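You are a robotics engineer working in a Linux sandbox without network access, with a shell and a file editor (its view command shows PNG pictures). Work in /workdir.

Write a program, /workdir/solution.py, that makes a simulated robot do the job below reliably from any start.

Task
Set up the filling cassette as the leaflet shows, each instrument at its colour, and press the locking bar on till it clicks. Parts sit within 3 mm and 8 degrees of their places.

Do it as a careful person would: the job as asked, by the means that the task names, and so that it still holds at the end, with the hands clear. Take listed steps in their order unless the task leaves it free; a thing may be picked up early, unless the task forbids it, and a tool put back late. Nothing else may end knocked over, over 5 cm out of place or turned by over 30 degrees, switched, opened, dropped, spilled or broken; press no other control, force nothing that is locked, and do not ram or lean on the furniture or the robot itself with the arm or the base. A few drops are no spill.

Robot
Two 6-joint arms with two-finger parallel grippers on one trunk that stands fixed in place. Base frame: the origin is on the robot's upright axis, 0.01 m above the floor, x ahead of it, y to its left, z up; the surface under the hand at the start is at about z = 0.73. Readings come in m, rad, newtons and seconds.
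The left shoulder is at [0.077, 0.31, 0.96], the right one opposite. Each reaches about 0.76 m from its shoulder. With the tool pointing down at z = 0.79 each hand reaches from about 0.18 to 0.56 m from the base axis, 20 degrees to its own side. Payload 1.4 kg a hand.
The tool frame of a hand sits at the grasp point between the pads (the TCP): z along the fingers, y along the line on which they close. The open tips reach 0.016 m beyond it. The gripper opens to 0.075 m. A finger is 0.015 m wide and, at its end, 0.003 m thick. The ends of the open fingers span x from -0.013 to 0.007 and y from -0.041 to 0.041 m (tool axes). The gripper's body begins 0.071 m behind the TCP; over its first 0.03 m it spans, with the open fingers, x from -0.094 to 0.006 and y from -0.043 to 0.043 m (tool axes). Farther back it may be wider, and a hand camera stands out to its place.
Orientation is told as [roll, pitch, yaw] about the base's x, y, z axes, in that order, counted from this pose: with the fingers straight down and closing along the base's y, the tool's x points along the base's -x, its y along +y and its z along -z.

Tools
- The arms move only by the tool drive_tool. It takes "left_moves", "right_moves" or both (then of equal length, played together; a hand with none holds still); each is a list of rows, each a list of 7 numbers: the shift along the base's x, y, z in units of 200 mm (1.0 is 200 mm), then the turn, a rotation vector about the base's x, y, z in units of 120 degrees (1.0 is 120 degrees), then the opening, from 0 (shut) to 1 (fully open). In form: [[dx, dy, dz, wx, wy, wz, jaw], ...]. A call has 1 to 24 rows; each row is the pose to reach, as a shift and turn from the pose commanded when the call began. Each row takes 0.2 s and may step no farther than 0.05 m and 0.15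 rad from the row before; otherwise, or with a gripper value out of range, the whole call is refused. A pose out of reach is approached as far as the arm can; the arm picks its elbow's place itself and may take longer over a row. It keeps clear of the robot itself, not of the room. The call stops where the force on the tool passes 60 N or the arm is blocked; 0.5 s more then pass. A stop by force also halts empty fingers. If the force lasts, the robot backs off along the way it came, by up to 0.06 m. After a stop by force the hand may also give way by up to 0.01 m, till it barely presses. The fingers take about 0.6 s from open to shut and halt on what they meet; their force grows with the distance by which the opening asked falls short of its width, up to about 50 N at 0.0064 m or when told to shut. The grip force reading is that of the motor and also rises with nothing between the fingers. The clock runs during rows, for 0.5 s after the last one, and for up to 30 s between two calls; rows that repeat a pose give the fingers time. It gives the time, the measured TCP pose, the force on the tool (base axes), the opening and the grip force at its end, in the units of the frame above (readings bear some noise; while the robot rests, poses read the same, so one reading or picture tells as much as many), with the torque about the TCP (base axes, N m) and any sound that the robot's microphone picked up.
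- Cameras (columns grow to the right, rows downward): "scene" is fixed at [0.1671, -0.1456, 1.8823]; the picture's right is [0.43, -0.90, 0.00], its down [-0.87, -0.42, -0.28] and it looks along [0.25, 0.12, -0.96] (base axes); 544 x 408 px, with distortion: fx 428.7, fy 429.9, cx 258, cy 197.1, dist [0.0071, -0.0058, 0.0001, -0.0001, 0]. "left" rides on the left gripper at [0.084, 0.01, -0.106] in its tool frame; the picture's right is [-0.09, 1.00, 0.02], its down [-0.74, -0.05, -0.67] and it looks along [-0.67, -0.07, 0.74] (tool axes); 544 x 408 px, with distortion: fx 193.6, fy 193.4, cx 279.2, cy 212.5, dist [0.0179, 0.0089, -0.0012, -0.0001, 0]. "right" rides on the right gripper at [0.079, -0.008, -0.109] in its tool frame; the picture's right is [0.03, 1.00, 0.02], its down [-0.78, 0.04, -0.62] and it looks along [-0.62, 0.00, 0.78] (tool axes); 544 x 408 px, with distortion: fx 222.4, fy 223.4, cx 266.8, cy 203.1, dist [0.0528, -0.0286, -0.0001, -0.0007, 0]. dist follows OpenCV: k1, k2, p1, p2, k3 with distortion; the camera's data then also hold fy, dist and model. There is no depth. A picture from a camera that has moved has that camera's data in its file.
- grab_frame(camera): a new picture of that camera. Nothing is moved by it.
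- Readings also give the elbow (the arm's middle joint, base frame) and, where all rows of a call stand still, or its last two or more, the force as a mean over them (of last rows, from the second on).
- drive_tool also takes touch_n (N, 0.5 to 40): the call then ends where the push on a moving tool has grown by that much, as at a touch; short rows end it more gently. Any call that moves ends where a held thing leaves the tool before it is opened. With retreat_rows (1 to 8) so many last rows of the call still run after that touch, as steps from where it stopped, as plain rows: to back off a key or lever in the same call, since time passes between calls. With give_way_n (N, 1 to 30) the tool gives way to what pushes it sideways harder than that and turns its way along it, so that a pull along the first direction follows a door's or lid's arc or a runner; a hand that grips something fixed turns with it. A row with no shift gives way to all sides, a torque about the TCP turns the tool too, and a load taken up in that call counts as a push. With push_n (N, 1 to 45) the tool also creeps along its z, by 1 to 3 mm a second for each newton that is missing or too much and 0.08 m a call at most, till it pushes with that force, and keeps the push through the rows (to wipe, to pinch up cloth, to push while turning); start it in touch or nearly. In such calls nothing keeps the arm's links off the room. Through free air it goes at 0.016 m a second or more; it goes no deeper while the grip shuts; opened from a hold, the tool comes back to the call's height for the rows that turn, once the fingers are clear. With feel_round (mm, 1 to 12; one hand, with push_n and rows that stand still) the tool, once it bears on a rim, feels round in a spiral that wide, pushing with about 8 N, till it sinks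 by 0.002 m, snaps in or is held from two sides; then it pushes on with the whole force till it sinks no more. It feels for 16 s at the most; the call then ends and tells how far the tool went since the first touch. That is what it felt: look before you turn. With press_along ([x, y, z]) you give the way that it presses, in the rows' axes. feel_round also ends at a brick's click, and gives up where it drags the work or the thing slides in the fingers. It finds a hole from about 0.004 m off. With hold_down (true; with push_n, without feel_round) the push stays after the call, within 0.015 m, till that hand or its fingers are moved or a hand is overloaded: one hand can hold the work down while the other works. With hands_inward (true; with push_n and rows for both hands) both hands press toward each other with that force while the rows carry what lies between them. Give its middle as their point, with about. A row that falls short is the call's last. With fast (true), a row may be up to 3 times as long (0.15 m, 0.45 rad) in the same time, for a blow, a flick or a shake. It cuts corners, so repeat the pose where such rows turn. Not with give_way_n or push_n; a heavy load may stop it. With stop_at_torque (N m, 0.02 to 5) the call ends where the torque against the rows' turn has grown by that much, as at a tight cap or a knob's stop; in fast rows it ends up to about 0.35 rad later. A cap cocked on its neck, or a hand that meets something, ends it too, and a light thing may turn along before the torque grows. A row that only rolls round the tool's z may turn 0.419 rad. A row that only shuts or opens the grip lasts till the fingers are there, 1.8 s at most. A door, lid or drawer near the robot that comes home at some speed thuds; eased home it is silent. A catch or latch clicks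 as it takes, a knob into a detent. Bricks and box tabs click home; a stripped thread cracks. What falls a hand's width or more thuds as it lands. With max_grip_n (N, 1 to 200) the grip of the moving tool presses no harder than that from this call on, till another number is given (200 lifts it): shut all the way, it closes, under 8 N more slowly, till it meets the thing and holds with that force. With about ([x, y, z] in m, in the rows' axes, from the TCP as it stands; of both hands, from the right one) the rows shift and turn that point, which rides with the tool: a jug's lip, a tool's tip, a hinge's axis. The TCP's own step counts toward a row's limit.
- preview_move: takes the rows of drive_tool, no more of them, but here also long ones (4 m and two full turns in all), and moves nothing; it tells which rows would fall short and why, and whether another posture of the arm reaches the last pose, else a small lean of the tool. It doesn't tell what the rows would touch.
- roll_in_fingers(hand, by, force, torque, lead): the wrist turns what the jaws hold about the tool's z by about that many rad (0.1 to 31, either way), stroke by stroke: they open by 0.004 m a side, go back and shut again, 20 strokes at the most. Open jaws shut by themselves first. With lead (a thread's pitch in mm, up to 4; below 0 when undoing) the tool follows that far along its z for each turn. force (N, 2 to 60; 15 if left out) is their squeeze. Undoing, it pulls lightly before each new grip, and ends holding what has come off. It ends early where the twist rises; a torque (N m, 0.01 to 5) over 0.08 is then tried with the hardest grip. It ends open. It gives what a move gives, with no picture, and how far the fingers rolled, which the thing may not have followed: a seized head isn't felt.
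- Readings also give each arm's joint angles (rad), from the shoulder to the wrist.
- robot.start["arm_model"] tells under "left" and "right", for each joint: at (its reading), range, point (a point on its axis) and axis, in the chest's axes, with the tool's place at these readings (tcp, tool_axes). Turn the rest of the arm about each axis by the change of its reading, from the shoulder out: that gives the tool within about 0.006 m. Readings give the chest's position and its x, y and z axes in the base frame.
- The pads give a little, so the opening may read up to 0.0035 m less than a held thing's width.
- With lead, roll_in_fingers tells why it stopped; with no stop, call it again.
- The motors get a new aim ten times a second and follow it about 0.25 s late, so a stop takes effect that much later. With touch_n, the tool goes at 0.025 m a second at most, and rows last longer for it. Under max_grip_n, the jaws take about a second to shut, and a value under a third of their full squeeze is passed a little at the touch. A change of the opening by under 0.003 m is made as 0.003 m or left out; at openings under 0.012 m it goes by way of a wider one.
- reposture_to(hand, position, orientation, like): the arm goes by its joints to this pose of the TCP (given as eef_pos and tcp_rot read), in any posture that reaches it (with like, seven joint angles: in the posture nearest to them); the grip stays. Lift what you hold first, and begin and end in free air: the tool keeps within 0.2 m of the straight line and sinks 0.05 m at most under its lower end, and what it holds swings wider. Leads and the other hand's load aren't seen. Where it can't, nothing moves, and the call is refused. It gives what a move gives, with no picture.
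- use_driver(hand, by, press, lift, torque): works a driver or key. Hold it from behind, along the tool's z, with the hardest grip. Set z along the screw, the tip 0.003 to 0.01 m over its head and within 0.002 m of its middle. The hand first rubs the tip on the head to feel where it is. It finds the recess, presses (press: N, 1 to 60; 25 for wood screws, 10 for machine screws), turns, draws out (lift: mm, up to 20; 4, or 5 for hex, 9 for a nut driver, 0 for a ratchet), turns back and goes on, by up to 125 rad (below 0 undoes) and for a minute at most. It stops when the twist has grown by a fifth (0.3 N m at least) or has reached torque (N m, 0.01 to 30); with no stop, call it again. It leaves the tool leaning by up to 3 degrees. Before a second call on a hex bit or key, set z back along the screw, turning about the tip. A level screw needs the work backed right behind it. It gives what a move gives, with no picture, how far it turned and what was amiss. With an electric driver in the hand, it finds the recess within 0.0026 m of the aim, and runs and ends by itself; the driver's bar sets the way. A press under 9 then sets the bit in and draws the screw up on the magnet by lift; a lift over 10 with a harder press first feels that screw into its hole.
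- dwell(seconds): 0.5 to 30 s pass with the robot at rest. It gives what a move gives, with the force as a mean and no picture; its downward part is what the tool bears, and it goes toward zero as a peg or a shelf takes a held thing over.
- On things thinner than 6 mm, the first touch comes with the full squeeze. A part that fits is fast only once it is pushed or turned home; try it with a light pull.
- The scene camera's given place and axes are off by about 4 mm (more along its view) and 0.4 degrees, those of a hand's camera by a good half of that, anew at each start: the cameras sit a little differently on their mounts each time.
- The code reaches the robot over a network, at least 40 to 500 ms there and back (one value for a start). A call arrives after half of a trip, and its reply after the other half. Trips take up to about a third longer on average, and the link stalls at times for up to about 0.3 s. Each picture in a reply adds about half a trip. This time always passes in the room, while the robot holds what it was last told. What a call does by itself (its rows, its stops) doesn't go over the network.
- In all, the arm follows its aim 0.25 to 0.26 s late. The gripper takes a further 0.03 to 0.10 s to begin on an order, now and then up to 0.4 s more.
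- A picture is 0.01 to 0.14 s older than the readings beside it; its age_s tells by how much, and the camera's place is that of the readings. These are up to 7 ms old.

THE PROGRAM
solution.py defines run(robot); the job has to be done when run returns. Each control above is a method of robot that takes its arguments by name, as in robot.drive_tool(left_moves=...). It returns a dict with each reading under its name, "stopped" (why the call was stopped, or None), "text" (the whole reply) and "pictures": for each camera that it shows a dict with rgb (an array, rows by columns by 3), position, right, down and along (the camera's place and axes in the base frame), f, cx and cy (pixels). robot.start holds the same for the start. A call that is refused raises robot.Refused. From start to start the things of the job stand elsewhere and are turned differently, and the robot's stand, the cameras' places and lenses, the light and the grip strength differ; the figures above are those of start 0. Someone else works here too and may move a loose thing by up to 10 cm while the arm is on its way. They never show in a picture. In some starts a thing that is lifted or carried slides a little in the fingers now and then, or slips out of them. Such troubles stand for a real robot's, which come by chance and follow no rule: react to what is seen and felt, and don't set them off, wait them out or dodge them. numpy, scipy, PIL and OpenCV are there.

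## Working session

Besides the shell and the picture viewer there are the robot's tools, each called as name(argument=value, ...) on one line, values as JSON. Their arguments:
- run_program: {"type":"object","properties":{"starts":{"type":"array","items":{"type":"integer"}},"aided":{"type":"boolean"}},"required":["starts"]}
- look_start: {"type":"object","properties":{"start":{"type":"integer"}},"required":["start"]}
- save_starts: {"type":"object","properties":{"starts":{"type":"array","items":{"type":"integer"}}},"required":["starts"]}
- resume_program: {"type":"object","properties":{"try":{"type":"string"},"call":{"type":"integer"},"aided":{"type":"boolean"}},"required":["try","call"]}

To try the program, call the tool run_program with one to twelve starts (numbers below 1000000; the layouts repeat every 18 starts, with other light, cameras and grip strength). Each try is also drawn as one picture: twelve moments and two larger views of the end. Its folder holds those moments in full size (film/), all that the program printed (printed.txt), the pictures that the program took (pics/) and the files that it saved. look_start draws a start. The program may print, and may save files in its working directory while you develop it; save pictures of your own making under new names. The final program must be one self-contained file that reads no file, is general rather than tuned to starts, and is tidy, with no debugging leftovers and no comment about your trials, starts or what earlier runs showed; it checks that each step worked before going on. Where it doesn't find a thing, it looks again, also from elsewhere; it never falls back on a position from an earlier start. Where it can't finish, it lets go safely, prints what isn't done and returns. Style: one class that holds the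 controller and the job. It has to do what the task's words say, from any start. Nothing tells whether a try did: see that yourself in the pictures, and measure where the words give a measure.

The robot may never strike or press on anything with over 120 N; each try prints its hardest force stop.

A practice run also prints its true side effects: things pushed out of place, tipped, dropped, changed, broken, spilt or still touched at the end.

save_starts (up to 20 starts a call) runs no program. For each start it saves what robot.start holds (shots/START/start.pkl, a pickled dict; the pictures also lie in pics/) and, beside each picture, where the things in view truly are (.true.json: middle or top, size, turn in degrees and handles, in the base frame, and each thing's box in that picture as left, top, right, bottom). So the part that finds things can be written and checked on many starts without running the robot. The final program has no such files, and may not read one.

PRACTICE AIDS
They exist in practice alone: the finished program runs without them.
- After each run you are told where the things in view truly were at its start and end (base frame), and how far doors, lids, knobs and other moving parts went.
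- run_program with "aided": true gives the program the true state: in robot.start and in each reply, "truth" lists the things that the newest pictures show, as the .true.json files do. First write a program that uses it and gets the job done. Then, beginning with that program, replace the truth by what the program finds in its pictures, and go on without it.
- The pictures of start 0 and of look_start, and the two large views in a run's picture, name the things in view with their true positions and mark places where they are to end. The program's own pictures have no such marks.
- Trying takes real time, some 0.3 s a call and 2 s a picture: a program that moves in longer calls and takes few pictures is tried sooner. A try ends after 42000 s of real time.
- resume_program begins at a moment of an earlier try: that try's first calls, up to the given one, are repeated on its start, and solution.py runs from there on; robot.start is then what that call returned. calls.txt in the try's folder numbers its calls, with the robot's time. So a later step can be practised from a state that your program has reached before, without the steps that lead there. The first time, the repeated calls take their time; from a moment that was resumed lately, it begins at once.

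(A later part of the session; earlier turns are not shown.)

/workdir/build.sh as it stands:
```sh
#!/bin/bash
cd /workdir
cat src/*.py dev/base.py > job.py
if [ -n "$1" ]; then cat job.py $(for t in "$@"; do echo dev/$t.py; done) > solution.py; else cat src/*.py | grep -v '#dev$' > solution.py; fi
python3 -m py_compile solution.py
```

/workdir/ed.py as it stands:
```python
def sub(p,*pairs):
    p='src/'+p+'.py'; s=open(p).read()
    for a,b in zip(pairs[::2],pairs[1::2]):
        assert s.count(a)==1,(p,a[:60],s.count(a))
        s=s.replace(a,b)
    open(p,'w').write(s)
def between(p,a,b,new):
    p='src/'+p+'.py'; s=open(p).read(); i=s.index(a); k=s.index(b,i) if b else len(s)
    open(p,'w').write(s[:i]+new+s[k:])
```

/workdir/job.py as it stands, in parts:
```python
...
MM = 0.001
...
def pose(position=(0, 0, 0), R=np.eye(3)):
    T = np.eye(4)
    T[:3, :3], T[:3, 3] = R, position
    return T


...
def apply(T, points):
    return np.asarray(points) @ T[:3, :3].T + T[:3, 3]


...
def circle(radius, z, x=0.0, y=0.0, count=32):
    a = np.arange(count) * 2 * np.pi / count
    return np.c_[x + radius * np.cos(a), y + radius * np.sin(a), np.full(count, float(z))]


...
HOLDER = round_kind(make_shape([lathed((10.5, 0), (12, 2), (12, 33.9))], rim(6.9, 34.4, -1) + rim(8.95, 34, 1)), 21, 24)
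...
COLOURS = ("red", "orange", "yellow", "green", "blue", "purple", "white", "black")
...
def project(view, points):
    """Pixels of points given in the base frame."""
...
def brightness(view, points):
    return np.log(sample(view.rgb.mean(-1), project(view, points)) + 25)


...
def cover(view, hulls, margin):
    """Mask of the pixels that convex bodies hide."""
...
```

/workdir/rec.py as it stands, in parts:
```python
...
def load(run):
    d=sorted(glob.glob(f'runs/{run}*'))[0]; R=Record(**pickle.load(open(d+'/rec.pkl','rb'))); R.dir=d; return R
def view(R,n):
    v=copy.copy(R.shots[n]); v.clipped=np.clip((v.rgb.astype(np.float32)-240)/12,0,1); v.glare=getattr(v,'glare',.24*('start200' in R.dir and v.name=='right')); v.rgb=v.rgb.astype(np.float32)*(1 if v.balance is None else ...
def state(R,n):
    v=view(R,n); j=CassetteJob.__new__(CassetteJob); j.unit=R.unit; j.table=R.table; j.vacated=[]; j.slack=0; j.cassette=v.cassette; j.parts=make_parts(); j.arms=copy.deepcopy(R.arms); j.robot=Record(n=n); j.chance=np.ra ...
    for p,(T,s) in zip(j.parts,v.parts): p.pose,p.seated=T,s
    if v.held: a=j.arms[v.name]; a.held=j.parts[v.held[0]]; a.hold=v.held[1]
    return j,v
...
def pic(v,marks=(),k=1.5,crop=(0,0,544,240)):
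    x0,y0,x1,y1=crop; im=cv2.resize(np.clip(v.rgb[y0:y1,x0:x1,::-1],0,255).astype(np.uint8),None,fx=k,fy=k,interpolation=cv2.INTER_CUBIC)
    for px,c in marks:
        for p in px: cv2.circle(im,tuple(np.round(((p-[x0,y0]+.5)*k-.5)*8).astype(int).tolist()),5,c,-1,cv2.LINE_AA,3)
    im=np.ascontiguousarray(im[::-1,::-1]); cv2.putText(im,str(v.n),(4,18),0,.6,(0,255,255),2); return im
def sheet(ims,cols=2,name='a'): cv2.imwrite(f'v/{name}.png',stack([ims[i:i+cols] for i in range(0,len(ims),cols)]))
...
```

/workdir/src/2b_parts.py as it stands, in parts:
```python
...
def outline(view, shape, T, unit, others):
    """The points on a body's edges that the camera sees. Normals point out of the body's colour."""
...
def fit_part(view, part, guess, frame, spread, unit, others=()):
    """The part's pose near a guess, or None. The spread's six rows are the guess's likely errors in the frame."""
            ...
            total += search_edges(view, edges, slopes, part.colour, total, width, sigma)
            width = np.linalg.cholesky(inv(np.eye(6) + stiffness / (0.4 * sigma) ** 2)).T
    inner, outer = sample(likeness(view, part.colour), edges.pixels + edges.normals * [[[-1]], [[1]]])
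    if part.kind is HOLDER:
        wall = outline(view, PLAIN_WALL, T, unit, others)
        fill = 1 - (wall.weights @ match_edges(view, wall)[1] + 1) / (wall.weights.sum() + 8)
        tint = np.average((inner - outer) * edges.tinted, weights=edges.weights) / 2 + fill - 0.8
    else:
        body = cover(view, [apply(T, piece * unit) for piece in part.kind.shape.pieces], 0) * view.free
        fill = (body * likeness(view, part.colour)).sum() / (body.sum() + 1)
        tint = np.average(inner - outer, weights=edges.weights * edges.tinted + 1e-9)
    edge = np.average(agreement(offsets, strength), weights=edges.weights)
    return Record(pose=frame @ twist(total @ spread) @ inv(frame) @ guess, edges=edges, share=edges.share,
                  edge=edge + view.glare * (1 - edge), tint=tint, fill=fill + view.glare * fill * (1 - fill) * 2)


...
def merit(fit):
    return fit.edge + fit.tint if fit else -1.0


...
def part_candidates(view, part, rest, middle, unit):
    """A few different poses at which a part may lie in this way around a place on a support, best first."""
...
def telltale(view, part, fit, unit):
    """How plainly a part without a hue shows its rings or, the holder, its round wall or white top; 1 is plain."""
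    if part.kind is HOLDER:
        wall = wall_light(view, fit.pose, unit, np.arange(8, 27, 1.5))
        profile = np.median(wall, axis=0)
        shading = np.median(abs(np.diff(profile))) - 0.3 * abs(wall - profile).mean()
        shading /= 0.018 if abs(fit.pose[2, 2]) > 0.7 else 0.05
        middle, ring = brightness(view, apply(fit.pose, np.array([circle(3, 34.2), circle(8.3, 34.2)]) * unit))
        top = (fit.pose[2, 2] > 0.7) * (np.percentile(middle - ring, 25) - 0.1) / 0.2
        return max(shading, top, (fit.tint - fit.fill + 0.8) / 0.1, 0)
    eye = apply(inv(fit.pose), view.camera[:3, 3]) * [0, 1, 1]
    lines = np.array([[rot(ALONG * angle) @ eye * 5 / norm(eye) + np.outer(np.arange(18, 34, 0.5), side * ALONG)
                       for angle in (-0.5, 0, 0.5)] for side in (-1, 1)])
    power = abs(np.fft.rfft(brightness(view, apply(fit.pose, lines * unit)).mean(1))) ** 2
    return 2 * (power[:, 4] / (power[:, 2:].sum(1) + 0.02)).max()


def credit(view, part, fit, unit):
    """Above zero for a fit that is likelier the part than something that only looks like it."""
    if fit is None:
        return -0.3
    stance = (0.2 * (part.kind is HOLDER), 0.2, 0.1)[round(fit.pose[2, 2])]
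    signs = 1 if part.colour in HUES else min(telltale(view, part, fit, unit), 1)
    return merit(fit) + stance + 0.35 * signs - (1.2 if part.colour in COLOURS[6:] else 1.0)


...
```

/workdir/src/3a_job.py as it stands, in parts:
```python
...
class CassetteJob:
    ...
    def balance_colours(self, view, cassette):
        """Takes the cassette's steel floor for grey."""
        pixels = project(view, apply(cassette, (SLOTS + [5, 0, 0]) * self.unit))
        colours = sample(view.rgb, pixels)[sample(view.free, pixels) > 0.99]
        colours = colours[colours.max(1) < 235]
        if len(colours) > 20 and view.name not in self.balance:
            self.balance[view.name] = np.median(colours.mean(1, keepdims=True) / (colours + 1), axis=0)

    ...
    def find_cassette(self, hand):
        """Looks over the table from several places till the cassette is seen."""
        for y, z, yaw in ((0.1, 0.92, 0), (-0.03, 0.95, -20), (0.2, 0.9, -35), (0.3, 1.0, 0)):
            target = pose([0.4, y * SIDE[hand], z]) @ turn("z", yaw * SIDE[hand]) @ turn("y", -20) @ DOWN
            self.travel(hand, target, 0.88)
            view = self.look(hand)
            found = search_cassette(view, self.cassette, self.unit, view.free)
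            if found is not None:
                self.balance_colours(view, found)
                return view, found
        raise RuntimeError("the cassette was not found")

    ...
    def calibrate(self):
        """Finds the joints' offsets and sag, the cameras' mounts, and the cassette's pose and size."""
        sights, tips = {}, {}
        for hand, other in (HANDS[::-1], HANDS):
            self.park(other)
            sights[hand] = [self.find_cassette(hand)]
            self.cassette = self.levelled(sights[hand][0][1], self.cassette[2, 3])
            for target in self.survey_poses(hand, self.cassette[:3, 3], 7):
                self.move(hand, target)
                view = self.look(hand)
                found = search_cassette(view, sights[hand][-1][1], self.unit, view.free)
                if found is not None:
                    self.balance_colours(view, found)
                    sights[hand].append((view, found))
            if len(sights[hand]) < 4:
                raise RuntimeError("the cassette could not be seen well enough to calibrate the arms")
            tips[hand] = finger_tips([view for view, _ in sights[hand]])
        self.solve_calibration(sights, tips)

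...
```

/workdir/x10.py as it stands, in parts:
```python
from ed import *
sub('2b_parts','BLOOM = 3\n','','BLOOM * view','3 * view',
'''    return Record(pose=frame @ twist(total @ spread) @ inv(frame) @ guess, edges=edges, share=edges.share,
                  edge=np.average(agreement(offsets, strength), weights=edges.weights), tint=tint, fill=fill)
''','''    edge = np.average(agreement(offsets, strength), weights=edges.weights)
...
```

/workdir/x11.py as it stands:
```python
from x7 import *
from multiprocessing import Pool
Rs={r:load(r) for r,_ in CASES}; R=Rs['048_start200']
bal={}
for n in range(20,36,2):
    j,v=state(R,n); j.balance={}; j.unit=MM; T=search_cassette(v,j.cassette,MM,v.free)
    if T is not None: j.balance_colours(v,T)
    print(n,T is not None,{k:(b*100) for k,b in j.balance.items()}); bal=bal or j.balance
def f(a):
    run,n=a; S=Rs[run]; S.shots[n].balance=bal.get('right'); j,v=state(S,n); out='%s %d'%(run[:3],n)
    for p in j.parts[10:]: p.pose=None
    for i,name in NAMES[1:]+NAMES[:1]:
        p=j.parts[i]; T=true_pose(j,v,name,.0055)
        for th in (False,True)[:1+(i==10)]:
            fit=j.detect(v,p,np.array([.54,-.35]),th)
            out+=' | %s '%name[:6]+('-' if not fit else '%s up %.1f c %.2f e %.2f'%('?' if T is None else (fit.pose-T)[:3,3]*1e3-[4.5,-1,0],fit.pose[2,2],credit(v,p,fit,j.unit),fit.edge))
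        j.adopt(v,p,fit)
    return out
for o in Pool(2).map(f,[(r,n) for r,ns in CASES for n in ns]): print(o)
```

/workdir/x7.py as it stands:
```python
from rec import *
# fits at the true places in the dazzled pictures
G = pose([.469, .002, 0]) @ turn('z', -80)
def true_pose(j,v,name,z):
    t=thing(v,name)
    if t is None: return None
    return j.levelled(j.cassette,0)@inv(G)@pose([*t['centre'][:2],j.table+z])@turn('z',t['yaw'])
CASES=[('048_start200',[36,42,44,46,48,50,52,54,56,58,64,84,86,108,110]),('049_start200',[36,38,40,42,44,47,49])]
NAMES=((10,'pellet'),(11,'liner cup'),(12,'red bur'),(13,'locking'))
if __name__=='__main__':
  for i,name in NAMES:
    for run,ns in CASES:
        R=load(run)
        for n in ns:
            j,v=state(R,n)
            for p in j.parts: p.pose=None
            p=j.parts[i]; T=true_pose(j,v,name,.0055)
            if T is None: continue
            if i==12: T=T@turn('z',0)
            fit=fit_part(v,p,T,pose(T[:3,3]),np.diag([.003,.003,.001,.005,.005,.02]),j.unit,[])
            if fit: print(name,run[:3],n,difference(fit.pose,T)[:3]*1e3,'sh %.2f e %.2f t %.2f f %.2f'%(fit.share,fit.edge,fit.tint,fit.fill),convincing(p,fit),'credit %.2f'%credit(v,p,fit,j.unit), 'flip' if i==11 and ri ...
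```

```bash
cd /workdir && cat > x12.py <<'E'
from x7 import *
np.set_printoptions(precision=2)
ims=[]
for run,ns in CASES:
    R=load(run)
    for n in ns:
        j,v=state(R,n); p=j.parts[10]; T=true_pose(j,v,'pellet',.0055)
        if T is None: continue
        T=pose([.0045,-.001,0])@T
        fit=fit_part(v,p,T,pose(T[:3,3]),np.diag([.003,.003,.001,.005,.005,.02]),j.unit,[])
        if not fit: continue
        T=fit.pose; B=brightness(v,apply(T,np.array([circle(r,34.2) for r in (3,6,7,7.7,8.3,9,10,11)])*j.unit))
        C=[(round(float(norm((c-T)[:2,3]))*1e3)) for c in part_candidates(v,p,np.eye(4),np.r_[.54,-.35,j.table+5*j.unit],j.unit)]
        print(run[:3],n,'p25',np.percentile(B[0]-B[1:],25,axis=1),'p50',np.percentile(B[0]-B[1:],50,axis=1),'tell %.2f'%telltale(v,p,fit,j.unit),C)
        x,y=project(v,apply(T,[0,0,.017])).astype(int); y=max(y,40); ims.append(pic(v,k=3,crop=(x-40,y-40,x+40,y+40)))
sheet(ims,7)
E
python3 x12.py
```

```text
048 36 p25 [-0.  0.  0.  0.  0.  0.  0.] p50 [0.   0.   0.01 0.01 0.02 0.01 0.01] tell 0.00 [94, 175, 153, 89, 132, 104, 127, 159, 127]
048 42 p25 [0.   0.   0.   0.   0.01 0.01 0.01] p50 [0.   0.   0.   0.01 0.02 0.03 0.03] tell 0.04 [93, 138, 121, 185, 131, 94, 136, 114, 173]
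048 44 p25 [0.   0.   0.01 0.03 0.06 0.04 0.02] p50 [0.   0.01 0.02 0.05 0.09 0.08 0.04] tell 0.00 [93, 109, 145, 123, 187, 38, 169, 179, 168]
048 46 p25 [-0.   -0.   -0.    0.    0.01  0.   -0.  ] p50 [0.   0.   0.02 0.03 0.02 0.   0.  ] tell 0.04 [93, 139, 88, 80, 132, 129, 96, 159, 125]
048 48 p25 [ 0.  0. -0.  0.  0. -0.  0.] p50 [0.   0.   0.   0.   0.01 0.   0.  ] tell 0.14 [95, 166, 175, 102, 129, 200, 170, 148, 153]
048 50 p25 [-0. -0. -0. -0. -0. -0. -0.] p50 [ 0.  0.  0.  0.  0. -0. -0.] tell 0.08 [94, 159, 114, 66, 151, 122, 78, 95, 174]
048 52 p25 [-0.02 -0.01 -0.01 -0.01 -0.   -0.   -0.01] p50 [-0.    0.    0.01  0.02  0.03  0.02  0.  ] tell 0.03 [94, 160, 94, 168, 145, 212, 127, 179, 138]
048 54 p25 [-0.    0.    0.    0.03  0.05  0.01  0.  ] p50 [0.   0.08 0.16 0.14 0.08 0.05 0.01] tell 0.36 [94, 79, 3, 141, 160, 147, 91, 89, 102]
048 56 p25 [-0.    0.    0.02  0.04  0.06  0.05  0.02] p50 [0.   0.01 0.03 0.06 0.1  0.11 0.06] tell 0.00 [95, 101, 167, 202, 178, 144, 187, 106, 135]
048 58 p25 [ 0. -0. -0. -0.  0.  0.  0.] p50 [0.   0.   0.   0.   0.01 0.05 0.08] tell 0.00 [96, 128, 169, 225, 188, 202, 208, 90, 132]
048 64 p25 [-0.    0.01  0.14  0.13  0.02 -0.   -0.  ] p50 [-0.    0.04  0.22  0.22  0.05  0.    0.  ] tell 0.98 [3, 83]
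048 84 p25 [-0. -0. -0. -0. -0. -0. -0.] p50 [-0.  0.  0.  0.  0.  0.  0.] tell 0.01 [96, 167, 77, 132, 120, 197, 195, 132, 203]
048 108 p25 [-0. -0.  0.  0.  0.  0.  0.] p50 [0.   0.   0.   0.01 0.01 0.01 0.01] tell 0.00 [94, 97, 120, 171, 137, 137, 161, 211, 132]
049 36 p25 [-0.   -0.    0.    0.03  0.03  0.    0.  ] p50 [0.   0.02 0.07 0.1  0.07 0.05 0.01] tell 0.17 [76, 149, 2, 92, 139, 97, 93, 49, 166]
049 38 p25 [-0.    0.    0.    0.02  0.02  0.    0.  ] p50 [0.   0.03 0.06 0.06 0.05 0.01 0.01] tell 0.14 [93, 86, 98, 79, 2, 89, 117, 125, 148]
049 40 p25 [ 0.    0.    0.01  0.01  0.   -0.   -0.  ] p50 [0.   0.   0.03 0.04 0.01 0.   0.  ] tell 0.13 [93, 114, 175, 95, 85, 144, 127, 79, 121]
049 42 p25 [-0. -0.  0. -0. -0. -0. -0.] p50 [0. 0. 0. 0. 0. 0. 0.] tell 0.05 [92, 98, 183, 81, 106, 121, 128, 145, 192]
049 44 p25 [-0.    0.02  0.1   0.11  0.03 -0.   -0.  ] p50 [ 0.    0.02  0.14  0.17  0.05  0.   -0.  ] tell 0.74 [2, 125, 57, 100, 80, 115, 59, 145, 82]
049 47 p25 [-0.    0.02  0.1   0.12  0.02 -0.   -0.  ] p50 [-0.    0.03  0.17  0.19  0.07  0.   -0.  ] tell 0.80 [3, 99, 56, 84, 108, 98, 87]
049 49 p25 [-0.    0.01  0.08  0.1   0.02  0.   -0.  ] p50 [0.   0.02 0.13 0.15 0.06 0.   0.  ] tell 0.66 [2, 99, 57, 85, 108, 99, 123, 87, 79]
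```

View /workdir/v/a.png

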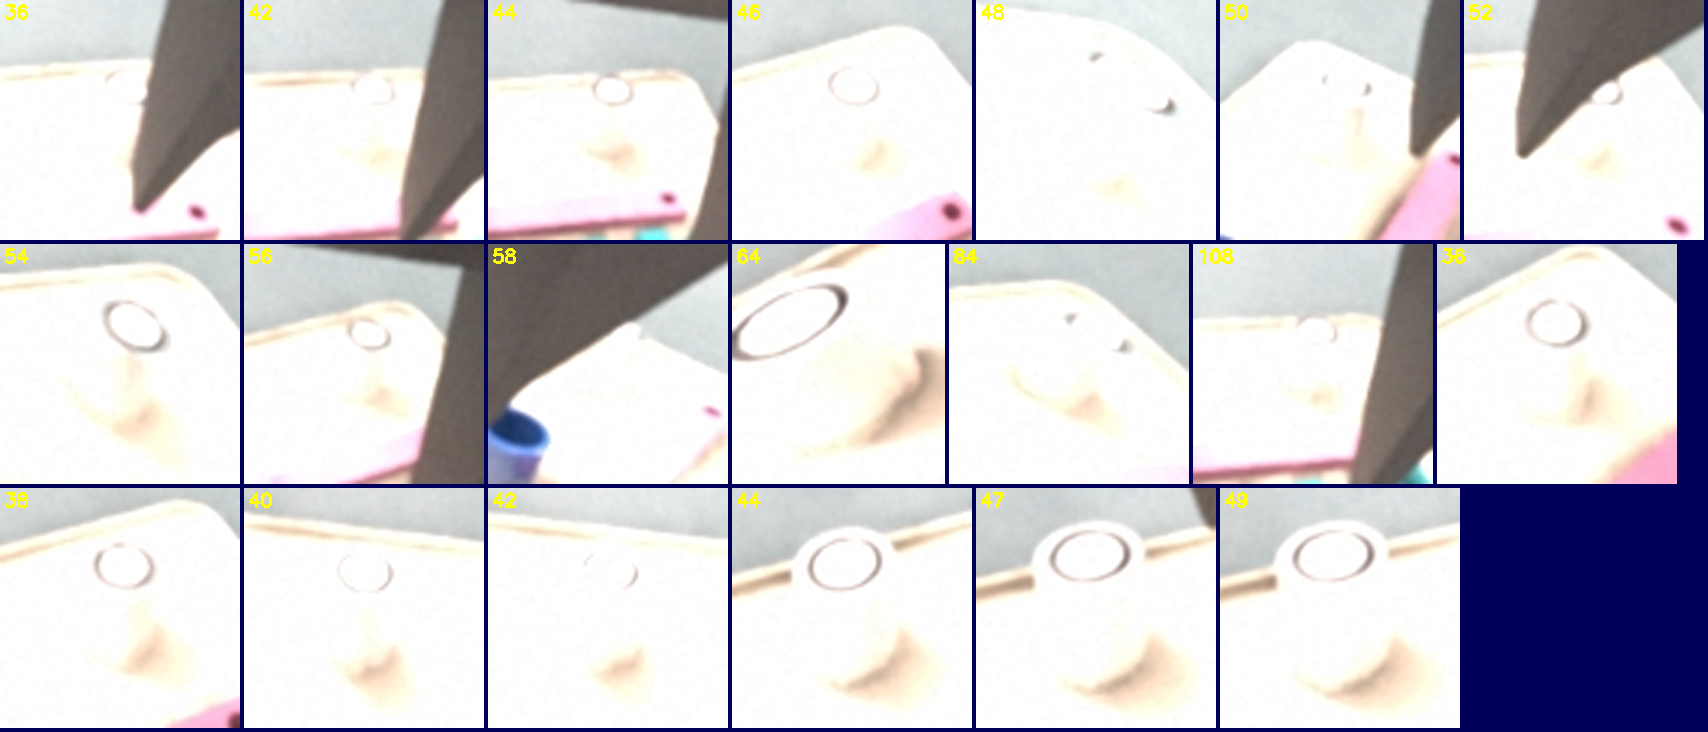

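```bash
cd /workdir && cat > x13.py <<'E'
from ed import *
sub('3a_job','''                    self.balance_colours(view, found)
                    sights[hand].append((view, found))
''','''                    sights[hand].append((view, found))
''')
sub('2b_parts','''        return max(shading, top, (fit.tint''','''        return max(shading * (1 - 4 * view.glare), top, (fit.tint''',
'''    return merit(fit) + stance + 0.35 * signs - (1.2 if part.colour in COLOURS[6:] else 1.0)
''','''    doubt = (0.35 + 1.5 * view.glare) * (1 - signs)
    return merit(fit) + stance - doubt - (0.85 if part.colour in COLOURS[6:] else 0.65)
''',''' fill=fill + view.glare * fill * (1 - fill) * 2)''',''' fill=fill)''',
'''        body = cover(view, [apply(T, piece * unit) for piece in part.kind.shape.pieces], 0) * view.free
''','''        body = cover(view, [apply(T, piece * unit) for piece in part.kind.shape.pieces], 0) * view.free
        body *= 1 - 3 * view.glare * view.clipped.min(-1)
''')
E
python3 x13.py; ./build.sh full; OMP_NUM_THREADS=1 python3 x11.py | tail -22
```

```text
048 36 | liner  [ 2.1  0.7 -2.6] up 1.0 c 0.36 e 0.61 | red bu - | lockin [-0.1  0.3  0.4] up 1.0 c 0.19 e 0.64 | pellet - | pellet -
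048 42 | liner  [ 1.6 -0.3 -1.8] up 1.0 c 0.27 e 0.57 | red bu - | lockin [ 2.7 -2.3 -2.3] up 1.0 c 0.21 e 0.59 | pellet - | pellet -
048 44 | liner  [ 1.2 -0.2 -1.5] up 1.0 c 0.18 e 0.59 | red bu - | lockin [ 2.4 -2.9 -2.2] up 1.0 c 0.21 e 0.62 | pellet - | pellet -
048 46 | liner  [ 1.5  0.8 -2.1] up 1.0 c 0.43 e 0.62 | red bu [-0.   1.3  1.9] up 1.0 c 0.59 e 0.67 | lockin [ 2.  -1.3 -2.6] up 1.0 c 0.22 e 0.58 | pellet - | pellet -
048 48 | liner  [ 1.8 -1.9 -2.3] up 1.0 c 0.35 e 0.57 | red bu [-0.5  0.1  1.1] up 1.0 c 0.72 e 0.67 | lockin - | pellet - | pellet -
048 50 | liner  [ 1.1 -2.8 -2.9] up 1.0 c 0.40 e 0.61 | red bu [-0.8 -0.4  1.1] up 1.0 c 0.55 e 0.56 | lockin - | pellet - | pellet -
048 52 | liner  [ 2.5 -1.1 -2.8] up 1.0 c 0.41 e 0.60 | red bu [-0.1 -0.7  2.6] up 1.0 c 0.77 e 0.76 | lockin [-0.2 -0.9  1. ] up 1.0 c 0.21 e 0.61 | pellet - | pellet -
048 54 | liner  [ 0.5 -1.1 -1.7] up 1.0 c 0.47 e 0.65 | red bu [-1.4 -1.   3.2] up 1.0 c 0.65 e 0.67 | lockin [-0.8 -1.   0.5] up 1.0 c 0.28 e 0.57 | pellet - | pellet [ 0.5 -0.7 -0.8] up 1.0 c -0.18 e 0.41
048 56 | liner  [ 2.3 -1.8 -1.8] up 1.0 c 0.34 e 0.61 | red bu - | lockin - | pellet - | pellet -
048 58 | liner  - | red bu [-0.6 -0.8  0.4] up 1.0 c 0.85 e 0.71 | lockin [ 0.  -1.6 -0.2] up 1.0 c 0.30 e 0.48 | pellet - | pellet -
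048 64 | liner  - | red bu - | lockin - | pellet [ 0.7 -1.8  1.9] up 1.0 c 0.40 e 0.56 | pellet [ 0.7 -1.8  1.9] up 1.0 c 0.40 e 0.56
048 84 | liner  [ 0.3 -2.1 -1.6] up 1.0 c 0.40 e 0.61 | red bu [-0.5 -0.4  0.3] up 1.0 c 0.72 e 0.63 | lockin [-0.6 -1.1  0. ] up 1.0 c 0.30 e 0.54 | pellet - | pellet -
048 86 | liner  [ 9.   3.9 -3.3] up 1.0 c 0.25 e 0.64 | red bu - | lockin - | pellet - | pellet -
048 108 | liner  [ 1.   2.2 -1.4] up 1.0 c 0.24 e 0.59 | red bu - | lockin [-14.6  -4.8   2.4] up -0.0 c 0.24 e 0.55 | pellet - | pellet -
048 110 | liner  [ 7.8  3.1 -3.2] up 1.0 c 0.24 e 0.63 | red bu - | lockin - | pellet - | pellet -
049 36 | liner  [-0.2  0.5  0.7] up 1.0 c 0.49 e 0.71 | red bu - | lockin - | pellet - | pellet -
049 38 | liner  [1.1 0.1 0.6] up 1.0 c 0.41 e 0.66 | red bu - | lockin - | pellet - | pellet -
049 40 | liner  - | red bu [0.5 1.5 0.2] up 1.0 c 0.72 e 0.72 | lockin [-0.1 -0.6  0.1] up 1.0 c 0.20 e 0.58 | pellet - | pellet -
049 42 | liner  [14.4 21.5 23.4] up -1.0 c 0.03 e 0.45 | red bu [0.8 1.7 0.5] up 1.0 c 0.68 e 0.70 | lockin - | pellet - | pellet -
049 44 | liner  [14.8 13.1 26.4] up -1.0 c 0.02 e 0.45 | red bu - | lockin - | pellet [0.2 1.3 1.3] up 1.0 c 0.24 e 0.53 | pellet [0.2 1.3 1.3] up 1.0 c 0.24 e 0.53
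049 47 | liner  [-0.4  1.6  0.8] up 1.0 c 0.33 e 0.64 | red bu - | lockin - | pellet [-0.7  1.6  1.6] up 1.0 c 0.27 e 0.53 | pellet [-0.7  1.6  1.6] up 1.0 c 0.27 e 0.53
049 49 | liner  [-0.2  1.5  0.7] up 1.0 c 0.35 e 0.63 | red bu - | lockin - | pellet [-1.9  1.1  2.7] up 1.0 c 0.19 e 0.52 | pellet [-1.9  1.1  2.7] up 1.0 c 0.19 e 0.52
```

run_program(starts=[200], aided=true)

```text
start 200: the program ran to its end; ended at 852 s after 372 calls; force stops 0; side effects: none; picture: runs/050_start200/film.png
truly, at the start (base frame, m): filling cassette middle [0.469, 0.002, 0.753], turned -80.0 degrees; silicone rail middle [0.466, -0.325, 0.752], turned 108.0 degrees; silicone rail middle [0.507, -0.329, 0.752], turned 116.0 degrees; red mirror middle [0.457, 0.268, 0.756], turned -103.0 degrees; orange explorer middle [0.475, 0.347, 0.756], turned -103.0 degrees; yellow pocket probe middle [0.446, 0.216, 0.756], turned -103.0 degrees; green excavator middle [0.487, 0.399, 0.756], turned -103.0 degrees; blue plugger middle [0.469, 0.321, 0.756], turned -103.0 degrees; purple burnisher middle [0.451, 0.242, 0.756], turned -103.0 degrees; white liner applicator middle [0.481, 0.372, 0.756], turned -103.0 degrees; black composite paddle middle [0.463, 0.294, 0.756], turned -103.0 degrees; red bur stand middle [0.563, -0.217, 0.761], turned -148.0 degrees; liner cup middle [0.566, -0.283, 0.756], turned 128.0 degrees; pellet holder middle [0.605, -0.368, 0.759], turned -99.0 degrees; locking bar middle [0.535, -0.305, 0.752], turned 111.0 degrees; grey drying tray middle [0.466, 0.307, 0.749], turned -103.0 degrees
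truly, at the end (base frame, m): filling cassette middle [0.469, 0.002, 0.753], turned -80.0 degrees; silicone rail middle [0.429, 0.018, 0.752], turned 100.0 degrees; silicone rail middle [0.502, 0.031, 0.752], turned 100.0 degrees; red mirror middle [0.451, 0.108, 0.756], turned -81.0 degrees; orange explorer middle [0.456, 0.084, 0.756], turned -81.0 degrees; yellow pocket probe middle [0.46, 0.06, 0.756], turned -81.0 degrees; green excavator middle [0.463, 0.037, 0.756], turned -81.0 degrees; blue plugger middle [0.467, 0.012, 0.756], turned -81.0 degrees; purple burnisher middle [0.472, -0.011, 0.756], turned -81.0 degrees; white liner applicator middle [0.476, -0.034, 0.756], turned -81.0 degrees; black composite paddle middle [0.479, -0.058, 0.756], turned -81.0 degrees; red bur stand middle [0.563, -0.217, 0.761], turned -148.0 degrees; liner cup middle [0.566, -0.283, 0.756], turned 128.0 degrees; pellet holder middle [0.605, -0.368, 0.759], turned -99.0 degrees; locking bar middle [0.535, -0.305, 0.752], turned 111.0 degrees; cream fittings tray middle [0.52, -0.311, 0.742], turned -69.0 degrees
Stopped: a pose is out of reach. Not done: pellet holder, liner cup, bur stand, locking bar.
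real 905 s, 372 calls, 136 pictures, not seated: ['pellet holder', 'liner cup', 'bur stand', 'locking bar']
```

```bash
cd /workdir; grep -E "SETBACK|STOPPED|ROOM|SLID|^PLAN|JUDGE|found|search" runs/050_start200/log.txt | cut -c1-130 | head -90; ls shots; df -h . | tail -1
```

```text
 search rail [ 494.3 -337.1]
  found 36 rail [ 496.9 -350.9  741.7] [-0. -0.  1.]
  found 36 rail [ 456.2 -345.1  742. ] [-0. -0.  1.]
  found 36 liner cup [ 560.4 -307.9  738.7] [-0.  0.  1.]
  found 36 locking bar [ 526.6 -328.5  740.8] [ 0. -0.  1.]
 search red instrument [474.3 282.9]
  found 39 red instrument [479.3 252.7 753.7] [0. 0. 1.]
  found 39 orange instrument [500.9 331.7 753.8] [0. 0. 1.]
  found 39 yellow instrument [464.4 200.5 752.7] [0. 0. 1.]
  found 39 green instrument [516.  384.2 753.3] [0. 0. 1.]
  found 39 blue instrument [499.9 305.6 744.2] [0. 0. 1.]
  found 39 purple instrument [475.4 224.6 745.9] [0. 0. 1.]
  found 39 white instrument [508.  357.2 753.5] [0. 0. 1.]
  found 39 black instrument [485.4 278.2 754.2] [0. 0. 1.]
 search pellet holder [ 510.  -333.1]
  found 42 bur stand [ 559.3 -243.1  741.6] [-0. -0.  1.]
 search pellet holder [ 589.9 -315.1]
 search pellet holder [ 444.9 -315.1]
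 search pellet holder [ 540. -200.]
 search pellet holder [ 420. -200.]
 search pellet holder [ 540. -540.]
 search pellet holder [ 300. -370.]
 search pellet holder [ 420. -540.]
 search pellet holder [ 300. -200.]
 search pellet holder [540. -30.]
 search pellet holder [420. -30.]
 search pellet holder [ 300. -540.]
 search pellet holder [300. -30.]
  found 66 pellet holder [228.9 -11.1 740.2] [0. 0. 1.]
PLAN 66 rail right yaw 23 pitch 20 roll -0 > yaw 7 pitch 20 roll -0 cost 0.7 [ 0.  -0.  17.8] 
  JUDGE 87 rail True [0.6 0.4 0. ] 0.62
PLAN 87 rail right yaw 16 pitch 5 roll 0 > yaw 7 pitch 5 roll 0 cost 0.1 [ 0.  -0.  16.5] 
  JUDGE 121 rail True [-0.1  0.2  0. ] 0.62
PLAN 121 red instrument left yaw -15 pitch 10 roll 11 > yaw 7 pitch 10 roll 11 cost 3.1 [12.1 -0.1  0.5] 
  JUDGE 147 red instrument True [0.3 0.3 0. ] 0.60
PLAN 147 orange instrument left yaw -16 pitch 5 roll 0 > yaw 7 pitch 5 roll 0 cost 0.1 [0.  0.  0.1] 
  JUDGE 168 orange instrument True [ 0.5  0.8 -0. ] 0.63
PLAN 168 yellow instrument left yaw -16 pitch 5 roll 0 > yaw 6 pitch 5 roll 0 cost 0.1 [0.  0.  0.1] 
  JUDGE 190 yellow instrument True [ 0.8  0.5 -0. ] 0.73
PLAN 190 green instrument left yaw -16 pitch 10 roll 0 > yaw 6 pitch 10 roll 0 cost 0.2 [0.  0.  0.6] 
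  JUDGE 212 green instrument True [-0.4  0.7 -0. ] 0.49
PLAN 212 blue instrument left yaw -16 pitch 15 roll 0 > yaw 7 pitch 15 roll -0 cost 0.3 [0.  0.  1.1] 
  JUDGE 237 blue instrument True [-0.4 -0.2  0. ] 0.42
PLAN 237 purple instrument left yaw -16 pitch 20 roll 0 > yaw 6 pitch 20 roll -0 cost 0.5 [0.  0.  1.5] 
  JUDGE 258 purple instrument True [0.2 0.5 0. ] 0.38
PLAN 258 white instrument left yaw -16 pitch 25 roll 0 > yaw 7 pitch 25 roll -0 cost 0.8 [0.  0.  1.8] 
  JUDGE 282 white instrument True [ 1.   0.5 -0. ] 0.52
PLAN 282 black instrument left yaw -16 pitch 15 roll -11 > yaw 6 pitch 15 roll -11 cost 3.7 [18.7 -0.2  0.9] 
  JUDGE 309 black instrument True [-0.1  0.5  0. ] 0.59
PLAN 309 pellet holder right yaw 60 pitch 5 roll 0 > yaw 66 pitch 5 roll 0 cost 0.1 [ 0.   0.  19.7] 
SETBACK 316 the pellet holder is not in the fingers
 search pellet holder [231.9  -8. ]
 search pellet holder [301.9  -8. ]
  found 323 pellet holder [224.7   4.4 738.8] [-0.  0.  1.]
PLAN 323 pellet holder right yaw 90 pitch 5 roll 0 > yaw 66 pitch 5 roll 0 cost 0.2 [-0.   0.  19.7] 
SETBACK 324 a pose is out of reach
 search pellet holder [224.7   4.4]
 search pellet holder [301.9  -8. ]
SETBACK 329 a pose is out of reach
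 search pellet holder [224.7   4.4]
 search pellet holder [301.9  -8. ]
SETBACK 334 a pose is out of reach
 search pellet holder [224.7   4.4]
  found 336 pellet holder [287.  -18.7 753.2] [-0.  1.  0.]
 search pellet holder [301.9  -8. ]
  found 340 pellet holder [225.7   4.7 742.2] [ 0. -0.  1.]
PLAN 340 pellet holder right yaw 75 pitch 5 roll -0 > yaw 66 pitch 5 roll 0 cost 0.2 [-0.  -0.  19.7] 
SETBACK 342 the pellet holder is not where it was
 search pellet holder [224.7   4.4]
 search pellet holder [301.9  -8. ]
SETBACK 347 a pose is out of reach
 search pellet holder [224.7   4.4]
  found 349 pellet holder [291.1 -50.2 749.2] [-0.  1. -0.]
 search pellet holder [301.9  -8. ]
SETBACK 354 a pose is out of reach
 search pellet holder [224.7   4.4]
 search pellet holder [301.9  -8. ]
  found 358 pellet holder [382.8 -42.1 748.2] [ 0.  1. -0.]
SETBACK 361 a pose is out of reach
 search pellet holder [224.7   4.4]
  found 363 pellet holder [246.5 -34.4 771. ] [ 0.2  0.2 -1. ]
 search pellet holder [301.9  -8. ]
  found 367 pellet holder [371.4  50.6 751.3] [-0.  1. -0.]
SETBACK 370 a pose is out of reach
0
1
10
11
12
13
14
15
16
17
18
19
2
20
21
22
23
24
25
26
27
28
29
3
30
31
32
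33
34
35
4
5
6
7
8
9
/dev/vda        252G   41G   41G  50% /
```

save_starts(starts=[1000,1001,1002,1003,1004,1005,1006,1007,1008,1009,1010,1011,1012,1013,1014,1015,1016,1017,1018,1019])

```text
shots/1000: start.pkl, pics/000_scene.true.json, pics/000_right.true.json, pics/000_left.true.json
shots/1001: start.pkl, pics/000_scene.true.json, pics/000_right.true.json, pics/000_left.true.json
shots/1002: start.pkl, pics/000_scene.true.json, pics/000_right.true.json, pics/000_left.true.json
shots/1003: start.pkl, pics/000_scene.true.json, pics/000_right.true.json, pics/000_left.true.json
shots/1004: start.pkl, pics/000_scene.true.json, pics/000_right.true.json, pics/000_left.true.json
shots/1005: start.pkl, pics/000_scene.true.json, pics/000_right.true.json, pics/000_left.true.json
shots/1006: start.pkl, pics/000_scene.true.json, pics/000_right.true.json, pics/000_left.true.json
shots/1007: start.pkl, pics/000_scene.true.json, pics/000_right.true.json, pics/000_left.true.json
shots/1008: start.pkl, pics/000_scene.true.json, pics/000_right.true.json, pics/000_left.true.json
shots/1009: start.pkl, pics/000_scene.true.json, pics/000_right.true.json, pics/000_left.true.json
shots/1010: start.pkl, pics/000_scene.true.json, pics/000_right.true.json, pics/000_left.true.json
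shots/1011: start.pkl, pics/000_scene.true.json, pics/000_right.true.json, pics/000_left.true.json
shots/1012: start.pkl, pics/000_scene.true.json, pics/000_right.true.json, pics/000_left.true.json
shots/1013: start.pkl, pics/000_scene.true.json, pics/000_right.true.json, pics/000_left.true.json
shots/1014: start.pkl, pics/000_scene.true.json, pics/000_right.true.json, pics/000_left.true.json
shots/1015: start.pkl, pics/000_scene.true.json, pics/000_right.true.json, pics/000_left.true.json
shots/1016: start.pkl, pics/000_scene.true.json, pics/000_right.true.json, pics/000_left.true.json
shots/1017: start.pkl, pics/000_scene.true.json, pics/000_right.true.json, pics/000_left.true.json
shots/1018: start.pkl, pics/000_scene.true.json, pics/000_right.true.json, pics/000_left.true.json
shots/1019: start.pkl, pics/000_scene.true.json, pics/000_right.true.json, pics/000_left.true.json
```

```bash
ls /workdir/shots/1000 /workdir/shots/1000/pics; du -sh /workdir/shots/1000
```

```text
/workdir/shots/1000:
pics
start.pkl

/workdir/shots/1000/pics:
000_left.json
000_left.png
000_left.true.json
000_right.json
000_right.png
000_right.true.json
000_scene.json
000_scene.png
000_scene.true.json
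3.0M	/workdir/shots/1000
```

```bash
cd /workdir; grep -E "confirm|fit (66|68|323|325) pellet" runs/050_start200/log.txt | grep -v NO | head -40; python3 - <<'E'
from rec import *
R=load('050_start200'); ims=[]
for n,p in ((66,[228.9,-11.1,740.2]),(323,[224.7,4.4,738.8]),(44,[595,-394,741]),(52,[595,-394,741])):
    n=min(R.shots,key=lambda m:abs(m-n)); j,v=state(R,n); e=outline(v,HOLDER.shape,pose(np.array(p)*MM),j.unit,()); print(n,v.name,v.glare)
    ims.append(pic(v,[(e.pixels,(0,0,255))]))
sheet(ims,2)
for n,k,r in R.calls[323:329]: print(r['text'][:330].replace('\n',' '))
import glob
for d in sorted(glob.glob('shots/10??')):
    a=[cv2.imread(d+'/pics/000_%s.png'%h) for h in ('left','right')]; print(d,['%.2f %d'%((x.min(-1)>245).mean(),x.mean()) for x in a])
E
```

```text
    fit 66 pellet holder [-0.6 -1.2  3.5  0.2 -0.7 -0. ] sh 1.00 e 0.33 t 0.14 f 0.94 
    fit 66 pellet holder [  1.1  -0.6   4.3  29.2 -69.    0. ] sh 1.00 e 0.35 t 0.13 f 0.93 
    fit 66 pellet holder [  -3.    -5.2   -1.4 -139.   144.2   -0. ] sh 0.95 e 0.46 t 0.03 f 0.79 
    fit 66 pellet holder [-2.   4.1  1.6  0.  -0.4 -0. ] sh 1.00 e 0.35 t 0.14 f 0.94 
    fit 66 pellet holder [-2.9 -1.7 -1.5  0.2 -0.  -0. ] sh 1.00 e 0.33 t 0.12 f 0.92 
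    fit 66 pellet holder [   0.5   -0.1   -2.7   96.7 -217.7   -0. ] sh 1.00 e 0.34 t 0.13 f 0.94 
    fit 66 pellet holder [ 2.1  2.2  0.8 -0.  -0.1 -0. ] sh 1.00 e 0.31 t 0.11 f 0.91 
    fit 66 pellet holder [   5.7    1.1   -1.5   40.2 -101.3    0. ] sh 1.00 e 0.34 t 0.13 f 0.93 
    fit 66 pellet holder [ 0.9 -1.1  0.6  0.4 -0.1 -0. ] sh 0.75 e 0.33 t 0.10 f 0.88 
    fit 66 pellet holder [  2.3  -0.5  -0.1  25.4 -43.1   0. ] sh 0.75 e 0.32 t 0.10 f 0.88 
    fit 66 pellet holder [ 0.4 -1.1 -0.4 -0.   0.1 -0. ] sh 1.00 e 0.32 t 0.11 f 0.91 
    fit 66 pellet holder [ 0.5 -1.7 -1.3  5.1  2.1 -0. ] sh 1.00 e 0.33 t 0.11 f 0.91 
    fit 66 pellet holder [ 1.2 -1.1  0.9 -0.  -0.  -0. ] sh 1.00 e 0.31 t 0.11 f 0.91 
    fit 66 pellet holder [ 0.3 -0.9  2.  -3.4  0.8 -0. ] sh 1.00 e 0.31 t 0.12 f 0.92 
    fit 66 pellet holder [ -0.8  -1.1  -0.2   0.1  -0.  -82. ] sh 0.82 e 0.43 t 0.10 f 0.90 
    fit 66 pellet holder [ -0.7  -1.   -0.4  32.6  -0.7 -57. ] sh 0.82 e 0.41 t 0.11 f 0.91 
    fit 66 pellet holder [-1.4 -0.7  1.7 -0.2 -0.1 39.1] sh 0.93 e 0.40 t 0.05 f 0.85 
    fit 66 pellet holder [ -1.   -0.7   2.  -52.9 -26.3  27.6] sh 0.93 e 0.44 t 0.04 f 0.84 
    fit 66 pellet holder [-1.5 -0.2  0.8 -0.2 -0.1 21.2] sh 0.92 e 0.41 t 0.05 f 0.85 
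    fit 66 pellet holder [ -1.2  -0.4   0.2 -43.8 -21.4  -1.1] sh 0.92 e 0.42 t 0.04 f 0.84 
    fit 66 pellet holder [ 5.6 -1.7 -0.2 -0.1 -0.  94.2] sh 0.83 e 0.45 t 0.04 f 0.84 
    fit 66 pellet holder [-7.9  0.2 -0.  -0.  -0.  -4.2] sh 1.00 e 0.44 t 0.14 f 0.94 
    fit 66 pellet holder [ -8.1   0.    0.8  22.3 -33.    7.1] sh 1.00 e 0.45 t 0.14 f 0.94 
    fit 66 pellet holder [  30.9    5.6   -0.5 -863.7 3020.2   -0.1] sh 1.00 e 0.46 t 0.11 f 0.91 
    fit 66 pellet holder [   31.5     3.     -4.3   816.4 -3010.1   -12.6] sh 1.00 e 0.37 t 0.07 f 0.87 
    fit 66 pellet holder [ -0.2  -1.7   0.8  -0.    0.1 156.4] sh 0.32 e 0.60 t 0.09 f 0.89 
    fit 66 pellet holder [ -0.7  -2.5  -0.4  -6.1  85.  150.3] sh 0.32 e 0.62 t 0.09 f 0.89 
    fit 66 pellet holder [  3.9  -1.7   0.2  -0.1   0.3 178.4] sh 0.30 e 0.59 t 0.10 f 0.90 
    fit 66 pellet holder [   3.3   -3.5    2.4    2.7 -166.6  117.1] sh 0.41 e 0.64 t 0.08 f 0.88 
    fit 66 pellet holder [ -0.   -1.2   0.    0.    0.  -56.8] sh 0.26 e 0.55 t 0.03 f 0.83 
    fit 66 pellet holder [ -0.   -1.3   0.1   7.7   2.6 -55.7] sh 0.26 e 0.54 t 0.02 f 0.82 
    fit 66 pellet holder [  1.5  -0.6  -0.1   0.1  -0.  -70.5] sh 0.78 e 0.40 t 0.09 f 0.89 
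    fit 66 pellet holder [  1.4  -0.5   0.3  41.9  -3.4 -48.1] sh 0.78 e 0.43 t 0.10 f 0.90 
    fit 66 pellet holder [-1.5 -0.2  0.8 -0.2 -0.1 21.2] sh 0.92 e 0.41 t 0.05 f 0.85 
    fit 66 pellet holder [ -1.2  -0.4   0.2 -43.8 -21.4  -1.1] sh 0.92 e 0.42 t 0.04 f 0.84 
    fit 66 pellet holder [-1.4 -0.7  1.7 -0.2 -0.1 39.1] sh 0.93 e 0.40 t 0.05 f 0.85 
    fit 66 pellet holder [ -1.   -0.7   2.  -52.9 -26.3  27.6] sh 0.93 e 0.44 t 0.04 f 0.84 
    fit 66 pellet holder [ 2.6 -0.5 -0.4 -0.1 -0.  95.5] sh 0.81 e 0.46 t 0.06 f 0.86 
    fit 66 pellet holder [  3.   -0.4  -1.2 -65.8 -10.5  52.1] sh 0.83 e 0.48 t 0.06 f 0.86 
    fit 66 pellet holder [-8.2  0.   0.5 -0.  -0.   0.4] sh 1.00 e 0.45 t 0.14 f 0.94 
66 right 0.2086220532655716
323 right 0.1965378075838089
44 right 0.23999999463558197
52 right 0.23999999463558197
clock: 643.6 left_eef_pos: [0.2174, 0.4666, 0.9595] left_tcp_rot: [-0.073, 0.05, 0.133] left_contact_force: [-2.8, -2.4, -1.8] left_torque: [0.04, -0.05, 0.0] left_finger_gap: 0.0151 left_grip_force: 0.1 left_joint angles: [-0.73, 0.054, 0.0, 1.864, 1.307, 1.538, -0.597] left_elbow: [0.0862, 0.323, 1.224] right_eef_pos: [0.2159,
clock: 647.5 left_eef_pos: [0.2174, 0.4666, 0.9595] left_tcp_rot: [-0.073, 0.05, 0.133] left_contact_force: [-1.9, -2.4, -2.0] left_mean force: [-2.36, -2.37, -1.51] left_torque: [-0.02, -0.01, 0.02] left_finger_gap: 0.0151 left_grip_force: 0.1 left_joint angles: [-0.73, 0.054, 0.0, 1.864, 1.307, 1.538, -0.597] left_elbow: [0.08
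taken
clock: 657.6 left_eef_pos: [0.2174, 0.4666, 0.9595] left_tcp_rot: [-0.073, 0.05, 0.133] left_contact_force: [-3.1, -3.6, -1.4] left_mean force: [-2.3, -2.22, -1.65] left_torque: [0.01, -0.03, 0.04] left_finger_gap: 0.0151 left_grip_force: 0.0 left_joint angles: [-0.73, 0.054, 0.0, 1.864, 1.307, 1.538, -0.597] left_elbow: [0.0862
taken
clock: 667.8 left_eef_pos: [0.2174, 0.4666, 0.9595] left_tcp_rot: [-0.073, 0.05, 0.133] left_contact_force: [-1.9, -2.6, -2.7] left_torque: [0.0, -0.06, 0.02] left_finger_gap: 0.0151 left_grip_force: 0.0 left_joint angles: [-0.73, 0.054, 0.0, 1.864, 1.307, 1.538, -0.597] left_elbow: [0.0862, 0.323, 1.224] right_eef_pos: [0.1721,
shots/1000 ['0.00 123', '0.00 98']
shots/1001 ['0.00 125', '0.00 110']
shots/1002 ['0.00 125', '0.00 119']
shots/1003 ['0.00 116', '0.00 124']
shots/1004 ['0.00 106', '0.00 101']
shots/1005 ['0.00 98', '0.00 111']
shots/1006 ['0.00 101', '0.00 118']
shots/1007 ['0.00 131', '0.00 118']
shots/1008 ['0.00 98', '0.00 95']
shots/1009 ['0.00 119', '0.00 118']
shots/1010 ['0.00 110', '0.00 116']
shots/1011 ['0.00 133', '0.00 94']
shots/1012 ['0.00 94', '0.00 85']
shots/1013 ['0.00 97', '0.00 93']
shots/1014 ['0.00 110', '0.00 98']
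shots/1015 ['0.00 121', '0.00 113']
shots/1016 ['0.00 123', '0.00 115']
shots/1017 ['0.00 122', '0.00 104']
shots/1018 ['0.00 112', '0.00 106']
shots/1019 ['0.00 110', '0.00 110']
```

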